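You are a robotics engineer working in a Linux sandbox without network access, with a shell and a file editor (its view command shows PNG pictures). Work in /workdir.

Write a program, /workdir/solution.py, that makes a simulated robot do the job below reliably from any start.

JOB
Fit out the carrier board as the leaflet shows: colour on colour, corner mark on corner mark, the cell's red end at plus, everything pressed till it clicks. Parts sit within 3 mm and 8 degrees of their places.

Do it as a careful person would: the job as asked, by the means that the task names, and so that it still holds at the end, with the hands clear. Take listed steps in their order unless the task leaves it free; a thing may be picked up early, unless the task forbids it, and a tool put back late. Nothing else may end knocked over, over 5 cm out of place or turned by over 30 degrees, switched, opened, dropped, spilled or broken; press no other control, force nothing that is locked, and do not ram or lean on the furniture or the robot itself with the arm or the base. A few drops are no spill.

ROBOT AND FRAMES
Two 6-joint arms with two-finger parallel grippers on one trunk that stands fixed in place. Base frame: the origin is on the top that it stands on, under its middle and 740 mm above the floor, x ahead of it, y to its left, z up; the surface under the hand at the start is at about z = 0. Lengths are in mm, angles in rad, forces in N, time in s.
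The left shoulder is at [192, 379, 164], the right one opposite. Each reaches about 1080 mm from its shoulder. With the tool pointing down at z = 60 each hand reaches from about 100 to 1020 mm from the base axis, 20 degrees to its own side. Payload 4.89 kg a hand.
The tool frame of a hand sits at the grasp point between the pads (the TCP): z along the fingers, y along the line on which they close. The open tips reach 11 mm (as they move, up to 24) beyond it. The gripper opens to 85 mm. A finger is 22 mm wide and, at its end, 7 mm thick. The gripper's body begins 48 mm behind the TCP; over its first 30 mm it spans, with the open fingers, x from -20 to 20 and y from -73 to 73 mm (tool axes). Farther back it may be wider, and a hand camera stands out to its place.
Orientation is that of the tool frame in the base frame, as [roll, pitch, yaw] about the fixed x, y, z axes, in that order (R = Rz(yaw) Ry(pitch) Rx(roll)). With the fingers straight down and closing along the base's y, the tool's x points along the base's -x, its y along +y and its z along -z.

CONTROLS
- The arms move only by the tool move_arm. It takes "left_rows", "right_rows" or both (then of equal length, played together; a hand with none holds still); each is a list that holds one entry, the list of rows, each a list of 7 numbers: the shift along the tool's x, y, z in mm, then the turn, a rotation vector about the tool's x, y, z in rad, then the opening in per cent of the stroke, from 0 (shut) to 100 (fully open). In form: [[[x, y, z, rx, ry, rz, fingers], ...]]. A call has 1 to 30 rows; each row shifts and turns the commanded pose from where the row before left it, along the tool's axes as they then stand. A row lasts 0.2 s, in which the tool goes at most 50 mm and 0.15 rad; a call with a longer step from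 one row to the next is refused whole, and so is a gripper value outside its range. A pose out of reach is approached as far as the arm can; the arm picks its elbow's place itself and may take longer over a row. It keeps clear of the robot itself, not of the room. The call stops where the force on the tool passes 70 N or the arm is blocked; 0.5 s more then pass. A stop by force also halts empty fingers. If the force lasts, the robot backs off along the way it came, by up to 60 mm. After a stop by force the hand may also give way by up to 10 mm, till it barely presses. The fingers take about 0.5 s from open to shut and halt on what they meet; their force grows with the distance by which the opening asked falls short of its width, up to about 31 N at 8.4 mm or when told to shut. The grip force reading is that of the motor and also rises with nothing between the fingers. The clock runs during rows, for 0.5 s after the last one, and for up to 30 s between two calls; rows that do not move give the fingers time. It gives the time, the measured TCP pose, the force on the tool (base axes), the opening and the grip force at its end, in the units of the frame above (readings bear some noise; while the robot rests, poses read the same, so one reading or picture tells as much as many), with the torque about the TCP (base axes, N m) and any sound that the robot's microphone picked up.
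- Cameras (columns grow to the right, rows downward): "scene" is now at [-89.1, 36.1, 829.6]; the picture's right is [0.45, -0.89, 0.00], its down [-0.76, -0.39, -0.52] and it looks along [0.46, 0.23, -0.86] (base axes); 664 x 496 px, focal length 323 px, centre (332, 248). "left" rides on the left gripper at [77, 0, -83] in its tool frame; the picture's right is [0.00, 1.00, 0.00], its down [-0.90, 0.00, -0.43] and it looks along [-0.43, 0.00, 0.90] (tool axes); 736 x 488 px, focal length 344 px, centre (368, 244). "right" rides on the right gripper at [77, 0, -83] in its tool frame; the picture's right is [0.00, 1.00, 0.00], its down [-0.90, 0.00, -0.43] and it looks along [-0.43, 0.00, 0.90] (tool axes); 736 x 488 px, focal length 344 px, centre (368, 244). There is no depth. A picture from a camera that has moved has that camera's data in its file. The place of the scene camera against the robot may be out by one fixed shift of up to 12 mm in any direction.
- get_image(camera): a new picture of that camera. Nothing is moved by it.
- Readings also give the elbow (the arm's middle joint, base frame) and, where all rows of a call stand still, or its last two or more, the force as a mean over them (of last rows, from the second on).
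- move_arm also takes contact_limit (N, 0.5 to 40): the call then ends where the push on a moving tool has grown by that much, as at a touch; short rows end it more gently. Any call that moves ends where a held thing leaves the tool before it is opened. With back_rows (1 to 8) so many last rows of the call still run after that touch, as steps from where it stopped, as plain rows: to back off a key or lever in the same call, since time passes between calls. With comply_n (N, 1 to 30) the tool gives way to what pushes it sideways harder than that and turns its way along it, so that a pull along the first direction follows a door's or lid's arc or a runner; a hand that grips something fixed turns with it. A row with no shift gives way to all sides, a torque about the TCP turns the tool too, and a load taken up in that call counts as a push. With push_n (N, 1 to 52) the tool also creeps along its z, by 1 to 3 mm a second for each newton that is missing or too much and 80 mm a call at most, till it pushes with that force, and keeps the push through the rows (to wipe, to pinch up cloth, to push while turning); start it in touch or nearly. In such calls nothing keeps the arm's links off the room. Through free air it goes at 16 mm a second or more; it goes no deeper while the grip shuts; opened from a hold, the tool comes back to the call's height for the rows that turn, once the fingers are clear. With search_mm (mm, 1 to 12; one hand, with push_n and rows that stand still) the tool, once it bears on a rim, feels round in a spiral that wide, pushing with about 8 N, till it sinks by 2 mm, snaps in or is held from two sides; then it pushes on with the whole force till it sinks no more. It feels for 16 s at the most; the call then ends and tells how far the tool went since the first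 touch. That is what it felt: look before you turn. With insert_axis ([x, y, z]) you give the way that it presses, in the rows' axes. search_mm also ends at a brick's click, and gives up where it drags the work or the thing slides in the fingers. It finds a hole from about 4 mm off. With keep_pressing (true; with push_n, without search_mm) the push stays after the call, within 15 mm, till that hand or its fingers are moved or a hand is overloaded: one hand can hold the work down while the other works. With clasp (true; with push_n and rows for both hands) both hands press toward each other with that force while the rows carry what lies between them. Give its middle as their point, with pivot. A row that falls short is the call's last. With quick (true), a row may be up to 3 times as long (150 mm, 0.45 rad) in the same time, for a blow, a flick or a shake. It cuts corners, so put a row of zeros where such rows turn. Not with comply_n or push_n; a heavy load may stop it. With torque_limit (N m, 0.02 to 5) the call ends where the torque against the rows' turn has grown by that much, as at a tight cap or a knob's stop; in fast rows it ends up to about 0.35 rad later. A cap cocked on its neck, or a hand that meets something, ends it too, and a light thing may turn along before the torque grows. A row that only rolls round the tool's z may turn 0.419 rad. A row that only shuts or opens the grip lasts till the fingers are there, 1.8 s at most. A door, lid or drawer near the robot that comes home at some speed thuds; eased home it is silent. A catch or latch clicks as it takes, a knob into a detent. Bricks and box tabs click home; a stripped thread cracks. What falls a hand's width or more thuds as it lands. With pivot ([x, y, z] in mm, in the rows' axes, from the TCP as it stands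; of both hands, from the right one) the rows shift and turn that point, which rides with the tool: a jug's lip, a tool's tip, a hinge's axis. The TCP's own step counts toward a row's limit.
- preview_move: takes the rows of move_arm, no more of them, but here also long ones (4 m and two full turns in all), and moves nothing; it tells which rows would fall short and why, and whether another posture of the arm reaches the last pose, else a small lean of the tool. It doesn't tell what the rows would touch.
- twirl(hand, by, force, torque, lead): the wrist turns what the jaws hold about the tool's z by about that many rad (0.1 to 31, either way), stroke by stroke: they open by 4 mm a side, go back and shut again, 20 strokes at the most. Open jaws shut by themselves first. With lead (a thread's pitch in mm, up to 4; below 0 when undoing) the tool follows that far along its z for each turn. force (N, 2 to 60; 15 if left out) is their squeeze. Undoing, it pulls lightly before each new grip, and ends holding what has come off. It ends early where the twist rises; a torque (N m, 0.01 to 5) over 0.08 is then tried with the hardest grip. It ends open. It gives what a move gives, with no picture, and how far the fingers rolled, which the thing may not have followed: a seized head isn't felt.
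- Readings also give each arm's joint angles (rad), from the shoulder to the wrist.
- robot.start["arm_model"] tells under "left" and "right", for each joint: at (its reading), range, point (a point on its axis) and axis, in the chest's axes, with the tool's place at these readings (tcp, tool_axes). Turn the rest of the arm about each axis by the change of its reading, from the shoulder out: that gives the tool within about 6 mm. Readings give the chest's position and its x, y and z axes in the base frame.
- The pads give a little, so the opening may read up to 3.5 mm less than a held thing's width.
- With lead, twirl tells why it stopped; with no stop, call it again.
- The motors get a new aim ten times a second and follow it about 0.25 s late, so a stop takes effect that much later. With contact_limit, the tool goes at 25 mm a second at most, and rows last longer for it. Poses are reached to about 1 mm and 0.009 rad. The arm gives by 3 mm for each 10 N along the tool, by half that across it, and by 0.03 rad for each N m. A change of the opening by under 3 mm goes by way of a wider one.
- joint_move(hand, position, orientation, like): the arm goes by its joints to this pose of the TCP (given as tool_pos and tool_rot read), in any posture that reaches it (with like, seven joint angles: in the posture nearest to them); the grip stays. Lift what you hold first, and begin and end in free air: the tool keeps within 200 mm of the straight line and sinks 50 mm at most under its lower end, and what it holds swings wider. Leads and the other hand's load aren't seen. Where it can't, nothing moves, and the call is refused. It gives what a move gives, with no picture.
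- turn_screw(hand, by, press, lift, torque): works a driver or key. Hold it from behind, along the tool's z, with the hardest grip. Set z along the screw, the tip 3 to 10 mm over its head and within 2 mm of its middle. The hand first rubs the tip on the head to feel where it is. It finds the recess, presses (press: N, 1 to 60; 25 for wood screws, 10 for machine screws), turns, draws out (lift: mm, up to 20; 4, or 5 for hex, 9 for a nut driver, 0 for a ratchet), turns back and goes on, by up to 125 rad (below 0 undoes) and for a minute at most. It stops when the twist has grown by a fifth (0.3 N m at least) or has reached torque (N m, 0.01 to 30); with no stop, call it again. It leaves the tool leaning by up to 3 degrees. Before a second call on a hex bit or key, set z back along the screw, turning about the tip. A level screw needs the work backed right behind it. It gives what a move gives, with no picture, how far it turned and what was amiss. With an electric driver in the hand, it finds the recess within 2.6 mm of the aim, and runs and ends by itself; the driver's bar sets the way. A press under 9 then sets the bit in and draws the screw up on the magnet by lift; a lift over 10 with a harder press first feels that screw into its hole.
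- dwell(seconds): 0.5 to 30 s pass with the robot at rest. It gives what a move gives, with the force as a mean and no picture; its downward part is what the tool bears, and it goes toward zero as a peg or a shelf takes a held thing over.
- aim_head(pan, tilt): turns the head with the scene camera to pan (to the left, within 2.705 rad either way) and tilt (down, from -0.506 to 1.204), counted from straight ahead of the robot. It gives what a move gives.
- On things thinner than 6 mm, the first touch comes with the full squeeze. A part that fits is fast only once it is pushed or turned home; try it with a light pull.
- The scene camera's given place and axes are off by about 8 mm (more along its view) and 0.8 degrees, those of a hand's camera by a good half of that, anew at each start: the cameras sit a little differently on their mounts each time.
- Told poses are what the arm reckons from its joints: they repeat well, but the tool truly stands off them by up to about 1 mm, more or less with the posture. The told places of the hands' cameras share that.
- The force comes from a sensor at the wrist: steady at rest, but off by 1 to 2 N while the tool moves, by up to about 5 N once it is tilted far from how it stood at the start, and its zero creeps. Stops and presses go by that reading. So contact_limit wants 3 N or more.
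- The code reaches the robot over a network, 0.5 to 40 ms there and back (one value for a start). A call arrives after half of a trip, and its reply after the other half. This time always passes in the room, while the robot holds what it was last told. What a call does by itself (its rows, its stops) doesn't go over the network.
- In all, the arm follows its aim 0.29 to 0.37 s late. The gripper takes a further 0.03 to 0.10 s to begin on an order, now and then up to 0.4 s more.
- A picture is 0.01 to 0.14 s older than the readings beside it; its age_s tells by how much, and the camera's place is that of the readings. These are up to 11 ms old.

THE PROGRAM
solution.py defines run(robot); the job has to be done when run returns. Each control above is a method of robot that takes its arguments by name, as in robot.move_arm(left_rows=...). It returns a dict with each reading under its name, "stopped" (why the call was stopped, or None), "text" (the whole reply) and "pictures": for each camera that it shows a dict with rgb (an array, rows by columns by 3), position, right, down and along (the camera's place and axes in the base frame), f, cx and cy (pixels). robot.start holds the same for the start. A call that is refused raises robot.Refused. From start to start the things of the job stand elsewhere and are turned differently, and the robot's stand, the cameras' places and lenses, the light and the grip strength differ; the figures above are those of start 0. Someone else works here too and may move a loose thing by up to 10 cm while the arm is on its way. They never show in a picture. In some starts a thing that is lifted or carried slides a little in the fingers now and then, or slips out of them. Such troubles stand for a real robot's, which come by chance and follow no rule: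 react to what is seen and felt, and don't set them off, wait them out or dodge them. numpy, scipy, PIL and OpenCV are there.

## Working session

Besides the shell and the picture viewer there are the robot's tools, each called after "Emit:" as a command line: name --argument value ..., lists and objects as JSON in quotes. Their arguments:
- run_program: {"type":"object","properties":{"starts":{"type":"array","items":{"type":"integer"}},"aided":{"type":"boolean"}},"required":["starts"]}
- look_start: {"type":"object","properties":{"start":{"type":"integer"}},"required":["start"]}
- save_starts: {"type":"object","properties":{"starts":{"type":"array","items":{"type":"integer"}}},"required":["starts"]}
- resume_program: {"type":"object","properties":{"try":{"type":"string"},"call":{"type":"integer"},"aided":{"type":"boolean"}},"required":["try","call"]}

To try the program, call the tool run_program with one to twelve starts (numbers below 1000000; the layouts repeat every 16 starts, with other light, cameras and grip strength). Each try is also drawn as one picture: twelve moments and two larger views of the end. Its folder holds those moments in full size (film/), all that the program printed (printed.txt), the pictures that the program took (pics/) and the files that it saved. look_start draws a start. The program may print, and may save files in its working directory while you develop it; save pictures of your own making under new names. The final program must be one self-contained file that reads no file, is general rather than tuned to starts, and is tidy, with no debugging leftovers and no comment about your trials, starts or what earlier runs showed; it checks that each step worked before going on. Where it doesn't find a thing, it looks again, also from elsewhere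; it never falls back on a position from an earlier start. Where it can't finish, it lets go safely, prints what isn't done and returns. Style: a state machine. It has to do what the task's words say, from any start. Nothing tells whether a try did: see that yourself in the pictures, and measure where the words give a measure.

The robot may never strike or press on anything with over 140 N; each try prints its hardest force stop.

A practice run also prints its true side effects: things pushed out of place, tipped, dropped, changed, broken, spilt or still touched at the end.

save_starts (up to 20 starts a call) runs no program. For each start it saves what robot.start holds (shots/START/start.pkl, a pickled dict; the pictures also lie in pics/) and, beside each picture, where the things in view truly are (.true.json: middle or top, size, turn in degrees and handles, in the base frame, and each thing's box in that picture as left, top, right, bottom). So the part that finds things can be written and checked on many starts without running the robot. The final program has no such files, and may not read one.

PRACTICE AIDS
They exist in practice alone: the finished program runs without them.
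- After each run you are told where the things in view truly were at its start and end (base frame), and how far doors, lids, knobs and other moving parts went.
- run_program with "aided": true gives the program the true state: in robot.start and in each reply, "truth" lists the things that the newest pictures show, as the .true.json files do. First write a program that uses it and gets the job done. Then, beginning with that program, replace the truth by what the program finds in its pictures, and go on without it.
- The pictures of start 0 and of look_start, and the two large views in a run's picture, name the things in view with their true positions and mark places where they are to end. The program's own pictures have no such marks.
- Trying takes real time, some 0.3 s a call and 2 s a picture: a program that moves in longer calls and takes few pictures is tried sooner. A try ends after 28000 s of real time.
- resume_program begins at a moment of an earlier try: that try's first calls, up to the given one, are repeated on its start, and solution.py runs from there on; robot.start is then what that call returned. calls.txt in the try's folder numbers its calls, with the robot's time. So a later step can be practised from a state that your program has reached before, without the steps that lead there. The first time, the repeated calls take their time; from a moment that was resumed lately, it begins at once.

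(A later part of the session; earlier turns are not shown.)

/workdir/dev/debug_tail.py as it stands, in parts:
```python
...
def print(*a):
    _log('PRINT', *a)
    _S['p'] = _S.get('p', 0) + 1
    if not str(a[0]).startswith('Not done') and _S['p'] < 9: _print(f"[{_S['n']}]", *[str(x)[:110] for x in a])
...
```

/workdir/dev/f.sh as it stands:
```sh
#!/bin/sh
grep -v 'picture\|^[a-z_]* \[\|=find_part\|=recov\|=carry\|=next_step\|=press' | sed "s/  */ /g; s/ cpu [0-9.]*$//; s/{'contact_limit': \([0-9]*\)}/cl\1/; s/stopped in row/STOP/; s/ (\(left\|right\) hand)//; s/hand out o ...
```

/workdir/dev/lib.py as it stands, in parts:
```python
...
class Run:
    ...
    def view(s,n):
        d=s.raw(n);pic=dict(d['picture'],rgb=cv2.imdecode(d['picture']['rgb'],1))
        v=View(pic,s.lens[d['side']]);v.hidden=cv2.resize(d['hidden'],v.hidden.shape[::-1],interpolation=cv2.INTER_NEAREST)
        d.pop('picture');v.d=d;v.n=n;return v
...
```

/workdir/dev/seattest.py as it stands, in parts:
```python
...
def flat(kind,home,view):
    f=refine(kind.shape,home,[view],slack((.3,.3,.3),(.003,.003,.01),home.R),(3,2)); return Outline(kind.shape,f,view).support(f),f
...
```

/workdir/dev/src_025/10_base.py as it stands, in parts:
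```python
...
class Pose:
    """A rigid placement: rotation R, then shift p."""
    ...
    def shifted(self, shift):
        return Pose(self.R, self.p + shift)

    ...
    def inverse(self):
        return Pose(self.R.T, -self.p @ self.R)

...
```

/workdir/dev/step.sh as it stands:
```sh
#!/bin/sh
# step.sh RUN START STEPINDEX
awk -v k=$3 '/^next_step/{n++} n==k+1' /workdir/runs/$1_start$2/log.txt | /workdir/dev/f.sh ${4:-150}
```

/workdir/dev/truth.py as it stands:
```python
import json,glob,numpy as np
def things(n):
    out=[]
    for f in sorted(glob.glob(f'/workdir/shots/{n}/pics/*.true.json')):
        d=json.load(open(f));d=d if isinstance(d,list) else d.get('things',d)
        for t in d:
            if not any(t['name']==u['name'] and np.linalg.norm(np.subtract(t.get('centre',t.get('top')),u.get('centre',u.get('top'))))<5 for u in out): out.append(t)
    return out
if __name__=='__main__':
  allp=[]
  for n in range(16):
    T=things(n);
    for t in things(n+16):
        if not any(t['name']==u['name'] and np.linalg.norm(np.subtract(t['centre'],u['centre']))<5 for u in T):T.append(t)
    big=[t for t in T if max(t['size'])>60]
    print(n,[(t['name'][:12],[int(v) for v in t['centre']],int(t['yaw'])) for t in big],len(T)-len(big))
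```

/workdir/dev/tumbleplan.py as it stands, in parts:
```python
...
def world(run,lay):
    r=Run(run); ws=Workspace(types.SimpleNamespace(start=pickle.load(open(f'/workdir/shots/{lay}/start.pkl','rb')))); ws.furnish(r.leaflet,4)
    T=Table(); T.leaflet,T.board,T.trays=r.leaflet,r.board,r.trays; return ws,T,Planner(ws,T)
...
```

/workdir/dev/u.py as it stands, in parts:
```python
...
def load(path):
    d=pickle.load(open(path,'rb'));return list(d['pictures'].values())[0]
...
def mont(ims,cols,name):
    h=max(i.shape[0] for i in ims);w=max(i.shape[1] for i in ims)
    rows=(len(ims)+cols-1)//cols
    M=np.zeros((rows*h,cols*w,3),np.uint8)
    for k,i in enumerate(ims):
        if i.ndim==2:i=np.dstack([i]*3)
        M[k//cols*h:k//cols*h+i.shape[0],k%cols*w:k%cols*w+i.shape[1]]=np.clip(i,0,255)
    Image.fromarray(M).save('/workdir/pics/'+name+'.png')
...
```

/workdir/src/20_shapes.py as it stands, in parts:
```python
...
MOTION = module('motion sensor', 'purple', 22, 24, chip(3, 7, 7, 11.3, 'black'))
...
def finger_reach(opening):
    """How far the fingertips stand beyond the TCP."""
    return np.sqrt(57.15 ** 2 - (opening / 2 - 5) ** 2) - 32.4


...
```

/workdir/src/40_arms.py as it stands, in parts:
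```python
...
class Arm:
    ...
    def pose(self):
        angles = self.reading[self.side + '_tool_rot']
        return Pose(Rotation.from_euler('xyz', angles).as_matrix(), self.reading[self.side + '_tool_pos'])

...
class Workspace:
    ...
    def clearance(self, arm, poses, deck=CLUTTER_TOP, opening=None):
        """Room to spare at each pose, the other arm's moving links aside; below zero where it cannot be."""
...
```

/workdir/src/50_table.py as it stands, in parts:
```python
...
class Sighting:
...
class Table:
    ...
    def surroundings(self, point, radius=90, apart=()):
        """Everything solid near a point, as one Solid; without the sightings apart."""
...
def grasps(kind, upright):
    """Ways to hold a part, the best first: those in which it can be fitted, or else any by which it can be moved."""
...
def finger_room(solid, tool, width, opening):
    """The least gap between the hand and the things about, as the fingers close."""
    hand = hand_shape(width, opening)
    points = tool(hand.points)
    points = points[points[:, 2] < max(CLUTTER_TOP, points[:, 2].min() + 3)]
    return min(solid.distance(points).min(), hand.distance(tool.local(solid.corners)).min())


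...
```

```bash
cd /workdir/dev; python - <<'E'
from lib import *
r=Run('031_start74'); ims=[]
for n in (r.ids[0],188,196):
    ims.append(cv2.resize(r.view(n).rgb,(660,460)))
r=Run('031_start68')
ims.append(cv2.resize(r.view(r.ids[0]).rgb,(660,460)))
for n in [n for n in r.ids if 510<n<525][-2:]:
    ims.append(cv2.resize(r.view(n).rgb,(660,460)))
mont(ims,3,'a')
E
./step.sh 031 68 16 | head -42
```

```text
 515 l n7 [ 163.6 -183.9 80.2] F [-0.3 -0.2 -0.1] w20.0/20.0 g0 
 518 l n5 [ 241.1 -260.7 80.6] F [-0.1 -0.3 0.1] w20.0/20.0 g0 
 =inspect red cap:0.50<[ 222.6 -201.6 -1.1] y-23.2 t0.0> ERR [ 1.6 -0.6 -1.1] yaw 0.0 tt 0
 =choose_grasp left direct cost 2.7 w14 open 22 lean 0 [ 4. 0. -4.5] <[ 42. -62. 4.4] y165.0 t0.0>
 521 l n8 [ 218.1 -201.7 71.1] F [-0.8 -0.4 -0.2] w22.0/22.0 g0 
 523 l n3 [ 218.3 -201.7 48.1] F [-0.4 -0.2 0.1] w22.0/22.0 g0 
 524 l n9 [ 218.4 -201.8 36.2] F [-0.3 -0.4 0.6] w22.4/22.0 g0 cl5 STOP 8: touch
 =pick score=0.47 short=10.07 within=0 <[ 222.4 -201.4 -1.1] y6.8 t0.0> ERR [ 1.4 -0.4 -1.1] yaw 0.0 tt 0
PRINT pick: the fingers did not get down beside the part
 525 l n5 [ 218.2 -201.9 80. ] F [-0.3 -0.3 -0.2] w22.0/22.0 g0 
 527 l n4 [ 193.8 -255.6 79.6] F [-0.6 -0.3 0.5] w22.0/22.0 g0 
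 530 l n5 [ 194.1 -148. 79.9] F [-0.6 -0.4 0.1] w22.0/22.0 g0 
 =inspect red cap:0.42<[ 222.2 -201.4 -0.4] y4.9 t0.0> ERR [ 1.2 -0.4 -0.4] yaw 0.0 tt 0
 =choose_grasp left direct cost 3.6 w14 open 22 lean 0 [-4. 0. -2.5] <[ 42. -62. 4.4] y-15.0 t0.0>
 533 l n27 [ 218.7 -201.9 75.2] F [-0.5 0.1 0.1] w22.0/22.0 g0 
 535 l n4 [ 218.5 -201.5 50.9] F [-0.4 -0.4 0.3] w22.0/22.0 g0 
 536 l n9 [ 218.7 -202.1 36.1] F [-0.6 0.1 0.9] w22.0/22.0 g0 cl5 STOP 9: touch
 =pick score=0.81 short=7.34 within=0 <[ 222.3 -201.2 -0.4] y-175.1 t0.0> ERR [ 1.3 -0.2 -0.4] yaw 0.0 tt 0
PRINT pick: the fingers did not get down beside the part
 537 l n5 [ 217.7 -201.6 80.1] F [-0.3 0.2 -0.4] w22.0/22.0 g0 
 539 l n6 [ 232.6 -281.8 200.5] F [ 0. -0.1 0.1] w22.0/22.0 g0 
 542 l n5 [ 251.2 -255.3 80.9] F [-0.2 -0.4 0.1] w22.0/22.0 g0 
 545 l n5 [ 250.7 -147.3 80.5] F [-0.3 -0.3 0.2] w22.0/22.0 g0 
 =inspect red cap:0.57<[ 222.5 -201.3 -0.9] y1.3 t0.0> ERR [ 1.5 -0.3 -0.9] yaw 0.0 tt 0
 =choose_grasp left direct cost 7.2 w14 open 22 lean 0 [ 7.5 0. -2.5] <[ 42. -62. 4.4] y180.0 t0.0>
 548 l n28 [ 215.9 -199.7 72.8] F [ 0. -0.2 -0.3] w22.0/22.0 g0 
 550 l n3 [ 214.9 -198.8 50. ] F [ 0. -0.4 -0.1] w22.0/22.0 g0 
 551 l n9 [ 215. -199.8 34.4] F [-0.2 0.1 -0.3] w22.0/22.0 g0 cl5 STOP 9: touch
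 =pick score=0.48 short=6.07 within=0 <[ 222.1 -201.3 -0.9] y-13.7 t0.0> ERR [ 1.1 -0.3 -0.9] yaw 0.0 tt 0
PRINT pick: the fingers did not get down beside the part
 552 l n5 [ 215.2 -199.7 80. ] F [-0.3 -0.4 0.2] w22.0/22.0 g0 
 554 l n4 [ 175.6 -240.8 80.1] F [-0.1 0. 0.5] w22.0/22.0 g0 
 557 l n5 [ 217.5 -140.3 79.6] F [-0.3 -0.2 0.3] w22.0/22.0 g0 
 =inspect red cap:0.50<[ 222.4 -201.5 -0.5] y-3.9 t0.0> ERR [ 1.4 -0.5 -0.5] yaw 0.0 tt 0
 =choose_grasp left direct cost 9.3 w14 open 22 lean 0 [-4. 0. -2.5] <[ 42. -62. 4.4] y-15.0 t0.0>
 560 l n29 [ 217.7 -201.7 74.7] F [-0.2 0.1 -0.1] w22.0/22.0 g0 
 562 l n4 [ 218. -200.7 49.9] F [-0.4 -0.3 0.1] w22.0/22.0 g0 
 563 l n9 [ 218.4 -201.1 36.2] F [-0.4 0. 0.9] w22.0/22.0 g1 cl5 STOP 8: touch
 =pick score=0.82 short=7.52 within=0 <[ 222.2 -201.2 -0.5] y176.1 t0.0> ERR [ 1.2 -0.2 -0.5] yaw 0.0 tt 0
PRINT pick: the fingers did not get down beside the part
 564 l n5 [ 218.3 -200.9 80. ] F [ 0.1 -0.1 0.1] w22.0/22.0 g0 
 566 l n6 [ 236.5 -131.7 199.6] F [ 0. -0.3 -0.4] w22.0/22.0 g0 
```

View /workdir/pics/a.png

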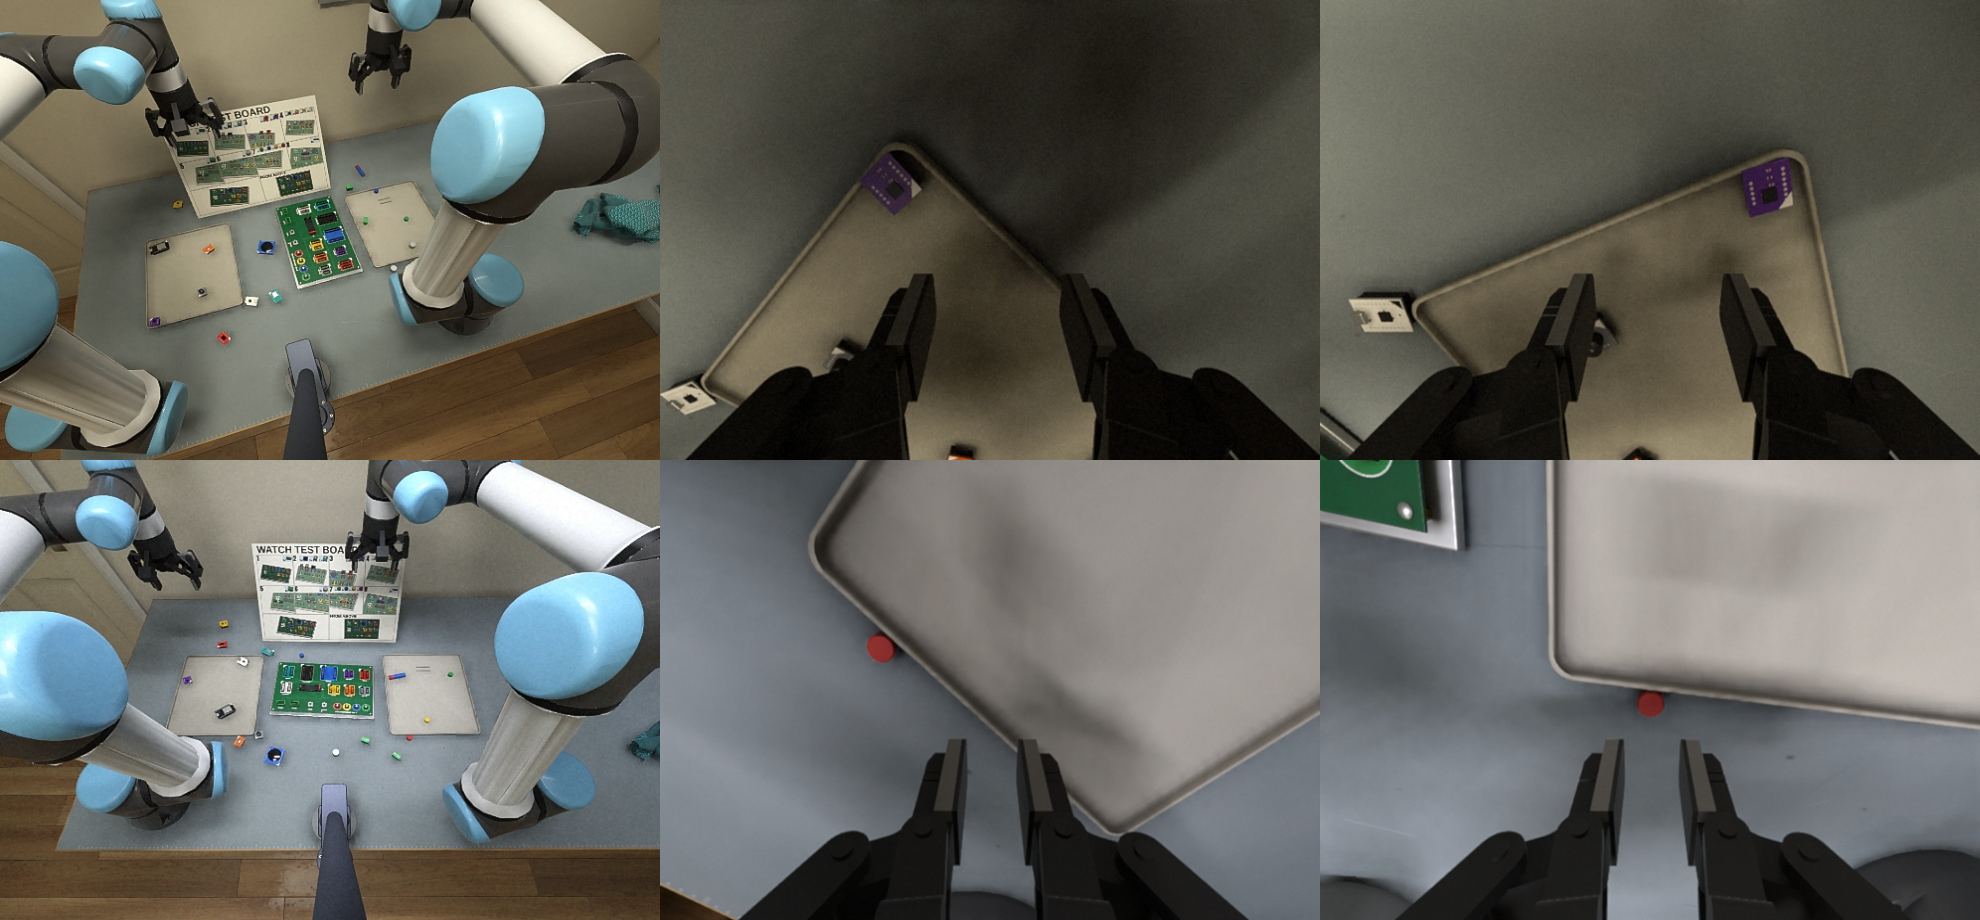

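Emit:
save_starts --starts '[68,74]'

```text
shots/68: start.pkl, pics/000_scene.true.json, pics/000_right.true.json, pics/000_left.true.json
shots/74: start.pkl, pics/000_scene.true.json, pics/000_right.true.json, pics/000_left.true.json
```

```bash
cd /workdir/dev; cat > p74.py <<'E'
from tumbleplan import *
from truth import things
for n in (10,26,58,74):
    s=pickle.load(open(f'/workdir/shots/{n}/start.pkl','rb')); print(n,[s['arm_model'][k]['point'][0][:2] for k in ('left','right')],[(t['name'][:9],t['centre'],t['yaw']) for t in things(n) if t['name'][:9] in ('purple mo','yellow bu')])
ws,T,P=world('031_start74',74)
k=MOTION; s=Sighting(k,Pose.flat(243.6,329.6,4,np.radians(-95.6)),1); T.sightings=[s]
here=T.surroundings(s.centre,apart=[s])
for g in grasps(k,True)[:60:2]:
    tool=s.pose@g.hand
    print(f'c{g.cost:.1f} w{g.width} l{np.degrees(g.lean):.0f}',(g.hand.inverse(Z*k.hold)-Z*finger_reach(g.width)).round(1),'fit',[round(float(finger_room(here,tool,g.width,g.width+2*gap)),1) for gap in (4,1.5)],'arm',[ws.clearance(a,[tool,tool.shifted(Z*50)],-9,g.width+8).round(0) for a in ws.arms])
E
python p74.py | head -36; grep -h -A12 '=inspect motion' ../runs/028_start58/log.txt | grep 'choose_grasp\b.*cost' | head -2 | cut -c1-150;  ./step.sh 031 74 15 | grep -v '^ [0-9]* [lr] n[0-9]* \[[^S]*$' | awk '/PREVIEW/{n++; if(n<3)print; next} {if(n>2)print "   previews",n; n=0; print}' | head -30
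```

```text
10 [[60.0, 420.0], [60.0, -420.0]] [('purple mo', [244.0, 329.0, 10.0], -95.0)]
26 [[60.0, 420.0], [60.0, -420.0]] [('purple mo', [244.0, 329.0, 10.0], -95.0)]
58 [[60.0, 420.0], [60.0, -420.0]] [('purple mo', [244.0, 329.0, 10.0], -95.0)]
74 [[60.0, 420.0], [60.0, -420.0]] [('purple mo', [244.0, 329.0, 10.0], -95.0)]
c0.6 w24 l0 [ 0.  0. -5.] fit [-2.5, -2.5] arm [array([-inf,   1.]), array([32., 37.])]
c0.6 w24 l0 [ 0.  0. -5.] fit [-2.5, -2.5] arm [array([-inf,   1.]), array([32., 37.])]
c0.9 w24 l12 [ 0.  0. -5.] fit [-2.5, -2.5] arm [array([-inf, -30.]), array([15., 17.])]
c0.9 w24 l12 [ 0.  0. -5.] fit [-2.2, -2.2] arm [array([-inf,  30.]), array([46., 50.])]
c1.0 w22 l12 [ 0. -0. -5.] fit [-4.2, -3.7] arm [array([-inf, -inf]), array([14., 22.])]
c1.0 w22 l12 [ 0. -0. -5.] fit [-3.0, -1.8] arm [array([-2., -1.]), array([31., 31.])]
c1.3 w24 l-22 [-0.  0. -5.] fit [-1.6, -1.6] arm [array([-inf,  51.]), array([55., 58.])]
c1.3 w24 l-22 [-0.  0. -5.] fit [-2.5, -2.5] arm [array([-inf, -49.]), array([-0.,  2.])]
c1.3 w22 l-22 [-0.  0. -5.] fit [-3.0, -1.5] arm [array([74., 67.]), array([65., 67.])]
c1.3 w22 l-22 [-0.  0. -5.] fit [-4.2, -3.7] arm [array([-inf, -inf]), array([-19., -18.])]
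c1.4 w24 l0 [ 4.  0. -5.] fit [-2.5, -2.5] arm [array([-inf,  -1.]), array([31., 36.])]
c1.4 w22 l0 [ 4.  0. -5.] fit [-3.2, -3.2] arm [array([-inf,   5.]), array([31., 36.])]
c1.4 w24 l0 [ 4.  0. -5.] fit [-2.4, -2.4] arm [array([-inf,   2.]), array([34., 39.])]
c1.4 w22 l0 [ 4.  0. -5.] fit [-3.2, -1.5] arm [array([-inf, -32.]), array([12., 11.])]
c1.6 w24 l12 [ 0.   0.  -3.2] fit [-2.3, -2.3] arm [array([-inf, -31.]), array([15., 17.])]
c1.6 w24 l12 [ 0.   0.  -3.2] fit [-1.4, -1.4] arm [array([-inf,  29.]), array([47., 50.])]
c1.6 w24 l12 [ 4.  0. -5.] fit [-2.5, -2.5] arm [array([-inf, -30.]), array([14., 16.])]
c1.6 w24 l12 [ 4.  0. -5.] fit [-2.2, -2.2] arm [array([-inf,  31.]), array([48., 53.])]
c1.6 w22 l-12 [-4.  0. -5.] fit [-3.0, -1.5] arm [array([45., 55.]), array([51., 55.])]
c1.6 w22 l12 [ 4. -0. -5.] fit [-4.6, -3.7] arm [array([-inf, -inf]), array([12., 21.])]
c1.7 w22 l12 [ 0.  -0.  -3.2] fit [-2.8, -2.8] arm [array([-inf, -inf]), array([14., 22.])]
c1.7 w22 l12 [ 0.  -0.  -3.2] fit [-1.4, -1.3] arm [array([-2., -0.]), array([31., 32.])]
c1.7 w22 l-22 [-0.   0.  -3.2] fit [-1.3, -1.4] arm [array([75., 67.]), array([65., 67.])]
c1.7 w22 l-22 [-0.   0.  -3.2] fit [-3.9, -3.7] arm [array([-inf, -inf]), array([-20., -19.])]
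c1.7 w24 l22 [ 0.   0.  -3.2] fit [-2.5, -2.5] arm [array([-inf, -49.]), array([-0.,  2.])]
c1.7 w24 l-22 [-0.   0.  -3.2] fit [-2.5, -2.5] arm [array([-inf, -49.]), array([-0.,  2.])]
c1.9 w24 l0 [ 0.   0.  -3.2] fit [-1.4, -1.4] arm [array([-inf,   0.]), array([33., 37.])]
c1.9 w24 l0 [ 0.   0.  -3.2] fit [-1.4, -1.4] arm [array([-inf,   0.]), array([33., 37.])]
c2.0 w22 l12 [-4.  0. -5.] fit [-3.3, -1.5] arm [array([-inf, -inf]), array([15., 23.])]
c2.0 w22 l12 [-4.  0. -5.] fit [-3.0, -1.8] arm [array([-7., -5.]), array([27., 28.])]
 =choose_grasp right ROUND cost 18.4 w24 open 32 lean -15 [-9.  0.  1.] <[369.4 287.3   4.5] y-120.0 t0.0> cpu 4.2
 =choose_grasp left direct cost 1.0 w24 open 32 lean 0 [ 0.  0. -5.] <[70.  52.   0.4] y-0.0 t0.0> cpu 0.1
 =inspect yellow cap:0.70<[ 164.4 -465. -0.5] y-16.5 t0.0> ERR [ 0.4 -1. -0.5] yaw 0.0 tt 0
 =choose_grasp left ROUND cost 7.3 w14 open 22 lean -30 [ 6.4 0. -2. ] <[ 355.9 -313.8 4.5] y30.0 t0.0>
 982 PREVIEW (row 17: the arm would meet the robot's body; short by 71.0 mm and 0.052 rad; no clear posture reach
 983 PREVIEW (row 17: the arm would meet the robot's body; short by 71.0 mm and 0.052 rad; no clear posture reach
   previews 12
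 =pick
PRINT pick: the left arm finds no clear way
 =inspect yellow cap:0.70<[ 164. -464.7 -1. ] y-18.7 t0.0> ERR [-0. -0.7 -1. ] yaw 0.0 tt 0
 =choose_grasp right ROUND cost 12.5 w14 open 22 lean -45 [ 8. 0. -2.] <[ 375.9 -313.5 4.5] y60.0 t0.0>
 1001 PREVIEW (row 19: the arm would meet the robot's body; short by 5.0 mm and 0.105 rad; no clear posture reache
 1002 PREVIEW (row 26: the arm would meet the robot's body; short by 6.0 mm and 0.0 rad; no clear posture reaches 
   previews 12
 =pick
PRINT pick: the right arm finds no clear way
 =inspect yellow cap:0.68<[ 164.3 -464.9 -0.8] y-22.6 t0.0> ERR [ 0.3 -0.9 -0.8] yaw 0.0 tt 0
 =choose_grasp left ROUND cost 18.0 w14 open 22 lean -30 [ 8. 0. -2.] <[ 355.9 -313.8 4.5] y30.0 t0.0>
 1022 PREVIEW (row 17: the arm would meet the robot's body; short by 75.0 mm and 0.052 rad; no clear posture reach
 1023 PREVIEW (row 17: the arm would meet the robot's body; short by 73.0 mm and 0.052 rad; no clear posture reach
   previews 12
 =pick
PRINT pick: the left arm finds no clear way
 =inspect yellow cap:0.67<[ 164.1 -464.7 -1. ] y21.8 t0.0> ERR [ 0.1 -0.7 -1. ] yaw 0.0 tt 0
 =choose_grasp right ROUND cost 22.6 w14 open 22 lean -45 [ 8. 0. -2.] <[ 375.9 -313.5 4.5] y60.0 t0.0>
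 =pick score=0.50 short=38.24 within=0 <[ 164.8 -465.2 -1. ] y-38.2 t0.0> ERR [ 0.8 -1.2 -1. ] yaw 0.0 tt 0
PRINT pick: the fingers did not get down beside the part
 =inspect yellow cap:0.69<[ 164.4 -464.7 -1.1] y28.5 t0.0> ERR [ 0.4 -0.7 -1.1] yaw 0.0 tt 0
 =choose_grasp left ROUND cost 23.8 w14 open 22 lean -30 [ 6.4 0. -2. ] <[ 355.9 -313.8 4.5] y30.0 t0.0>
 1054 PREVIEW (row 17: the arm would meet the robot's body; short by 68.0 mm and 0.052 rad; no clear posture reach
 1055 PREVIEW (row 17: the arm would meet the robot's body; short by 65.0 mm and 0.052 rad; no clear posture reach
   previews 12
```

```bash
cd /workdir/dev; for r in "021 10" "022 26" "022 42" "025 202" "028 58"; do echo "# $r"; for k in 4 15; do ./step.sh $r $k 2>/dev/null | grep '=inspect\|=choose\|PRINT\|=pick' | head -4 | cut -c1-125; done; done; ./step.sh 031 74 15 | sed -n '/cost 22.6/,/did not get/p' | grep -v PREV | cut -c1-170;  ./step.sh 031 74 15 | grep -v PREV | head -8; for k in $(seq 0 17); do echo -n "$k:$(./step.sh 031 74 $k | grep -c '^ [0-9]* ') "; done
```

```text
# 021 10
 =inspect motion sensor:0.71<[242.9 329. 3.7] y-95.5 t0.0> ERR [-1.1 -0. -0.3] yaw -0.5 tt 0
 =choose_grasp right direct cost 6.1 w22.0 open 26.4 lean -12 [ 0. 0. -1.8] <[70. 52. 0.4] y-0.0 t0.0>
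 =pick score=0.78 <[242.8 329.1 3.7] y-95.6 t0.0> ERR [-1.2 0.1 -0.3] yaw -0.6 tt 0
 =inspect yellow cap:0.83<[ 164.1 -467.2 -5. ] y11.5 t0.0> ERR [ 0.1 -3.2 -5. ] yaw 0.0 tt 0
 =choose_grasp
PRINT choose_grasp: the fingers cannot get at the yellow cap
 =inspect yellow cap:0.83<[ 164.1 -467.2 -5. ] y11.5 t0.0> ERR [ 0.1 -3.2 -5. ] yaw 0.0 tt 0
# 022 26
 =inspect motion sensor:0.76<[244.1 328.7 3.9] y-95.4 t0.0> ERR [ 0.1 -0.3 -0.1] yaw -0.4 tt 0
 =choose_grasp right direct cost 8.6 w22.0 open 30.0 lean -12 [13. -0. -1.8] <[70. 52. 0.4] y-0.0 t0.0>
 =pick score=0.83 <[243.7 328.7 3.9] y-95.7 t0.0> ERR [-0.3 -0.3 -0.1] yaw -0.7 tt 0
 =inspect yellow cap:0.67<[ 164.9 -464.6 -0.7] y48.6 t0.0> ERR [ 0.9 -0.6 -0.7] yaw 0.0 tt 0
 =choose_grasp right ROUND cost 7.2 w14.0 open 22.0 lean -40 [ 7.5 0. -2.5] <[ 372.5 -312.3 4.5] y60.0 t0.0>
 =pick
PRINT pick: the right arm finds no clear way
# 022 42
 =inspect motion sensor:0.67<[243.4 329.3 3.8] y-95.8 t0.0> ERR [-0.6 0.3 -0.2] yaw -0.8 tt 0
 =choose_grasp left ROUND cost 7.8 w22.0 open 30.0 lean 65 [-13. 0. -3.2] <[368.8 284.4 4.5] y-90.0 t0.0>
 =pick score=0.85 <[244.4 329.1 3.8] y-95.7 t0.0> ERR [ 0.4 0.1 -0.2] yaw -0.7 tt 0
PRINT pick: the fingers closed to 16.5 mm on a part of 22 mm
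 =inspect yellow cap:0.80<[ 163.3 -463. -1.3] y1.7 t12.0> ERR [ 0.1 0.4 -2.8] yaw 0.0 tt 0
 =choose_grasp right ROUND cost 7.5 w14.0 open 22.0 lean 40 [-7.5 0. -0.5] <[ 373.9 -315.6 4.5] y-150.0 t0.0>
 =pick score=0.88 <[ 164. -463.3 -1.3] y144.0 t12.0> ERR [ 0.8 0.1 -2.8] yaw 0.0 tt 0
 =inspect yellow cap:0.68<[ 374.7 -314.6 3.3] y-43.1 t0.0> ERR [-0.3 0.4 -0.7] yaw 0.0 tt 0
# 025 202
# 028 58
 =inspect motion sensor:0.71<[243.3 329.5 4.1] y-95.5 t0.0> ERR [-0.7 0.5 0.1] yaw -0.5 tt 0
 =choose_grasp
PRINT choose_grasp: the fingers cannot get at the motion sensor
 =inspect motion sensor:0.73<[243.3 329.4 3.8] y-95.4 t0.0> ERR [-0.7 0.4 -0.2] yaw -0.4 tt 0
 =inspect yellow cap:0.71<[ 164.5 -464.3 -0.4] y21.6 t0.0> ERR [ 0.5 -0.3 -0.4] yaw 0.0 tt 0
 =choose_grasp right ROUND cost 8.9 w14 open 22 lean 45 [-8. 0. -2.] <[ 370.3 -312.7 4.5] y-150.0 t0.0>
 =pick
PRINT pick: the right arm finds no clear way
 =choose_grasp right ROUND cost 22.6 w14 open 22 lean -45 [ 8. 0. -2.] <[ 375.9 -313.5 4.5] y60.0 t0.0>
 1042 r n26 [ 173.6 -470.6 73.6] F [-0.1 0.4 1. ] w21.6/22.0 g0 
 1044 r n3 [ 173.3 -470.6 65.9] F [-0.1 0.4 1. ] w21.6/22.0 g0 right OOR: row 1 (row 1: the arm would meet the robot's body; short by 5.0 mm and 0.0 r
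 =pick score=0.50 short=38.24 within=0 <[ 164.8 -465.2 -1. ] y-38.2 t0.0> ERR [ 0.8 -1.2 -1. ] yaw 0.0 tt 0
PRINT pick: the fingers did not get down beside the part
 974 r n30 [ 249.9 -407. 75.8] F [-0.5 1. 0.8] w19.7/20.0 g0 
 975 r n5 [ 236.3 -475.2 75.7] F [-0.5 1. 0.7] w19.7/20.0 g0 
 978 r n15 [ 272.1 -467. 103.4] F [-1.1 0.7 1. ] w19.7/20.0 g0 
 =inspect yellow cap:0.70<[ 164.4 -465. -0.5] y-16.5 t0.0> ERR [ 0.4 -1. -0.5] yaw 0.0 tt 0
 =choose_grasp left ROUND cost 7.3 w14 open 22 lean -30 [ 6.4 0. -2. ] <[ 355.9 -313.8 4.5] y30.0 t0.0>
 981 r n12 [ 530.6 -324.4 224.1] F [-0.6 0.4 1.1] w19.7/20.0 g0 
 =pick
PRINT pick: the left arm finds no clear way
0:18 1:20 2:19 3:21 4:189 5:18 6:20 7:25 8:18 9:19 10:18 11:17 12:17 13:17 14:15 15:819 16:10628 17:18 
```

```bash
cd /workdir; ls; wc -l src/*; cat build.sh
```

```text
__pycache__
build.sh
dev
pics
runs
shots
solution.py
src
start0
   109 src/10_base.py
   327 src/20_shapes.py
   294 src/30_vision.py
   340 src/40_arms.py
   499 src/50_table.py
   529 src/60_job.py
  2098 total
#!/bin/sh
# usage: build.sh [final | hookfile]
cd /workdir
cat src/[0-9]*.py > solution.py
if [ "$1" != final ]; then
  if [ -n "$1" ]; then sed "/^#HOOK/r $1" dev/debug_tail.py >> solution.py; else cat dev/debug_tail.py >> solution.py; fi
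fi
python -m py_compile solution.py && wc -l solution.py
```

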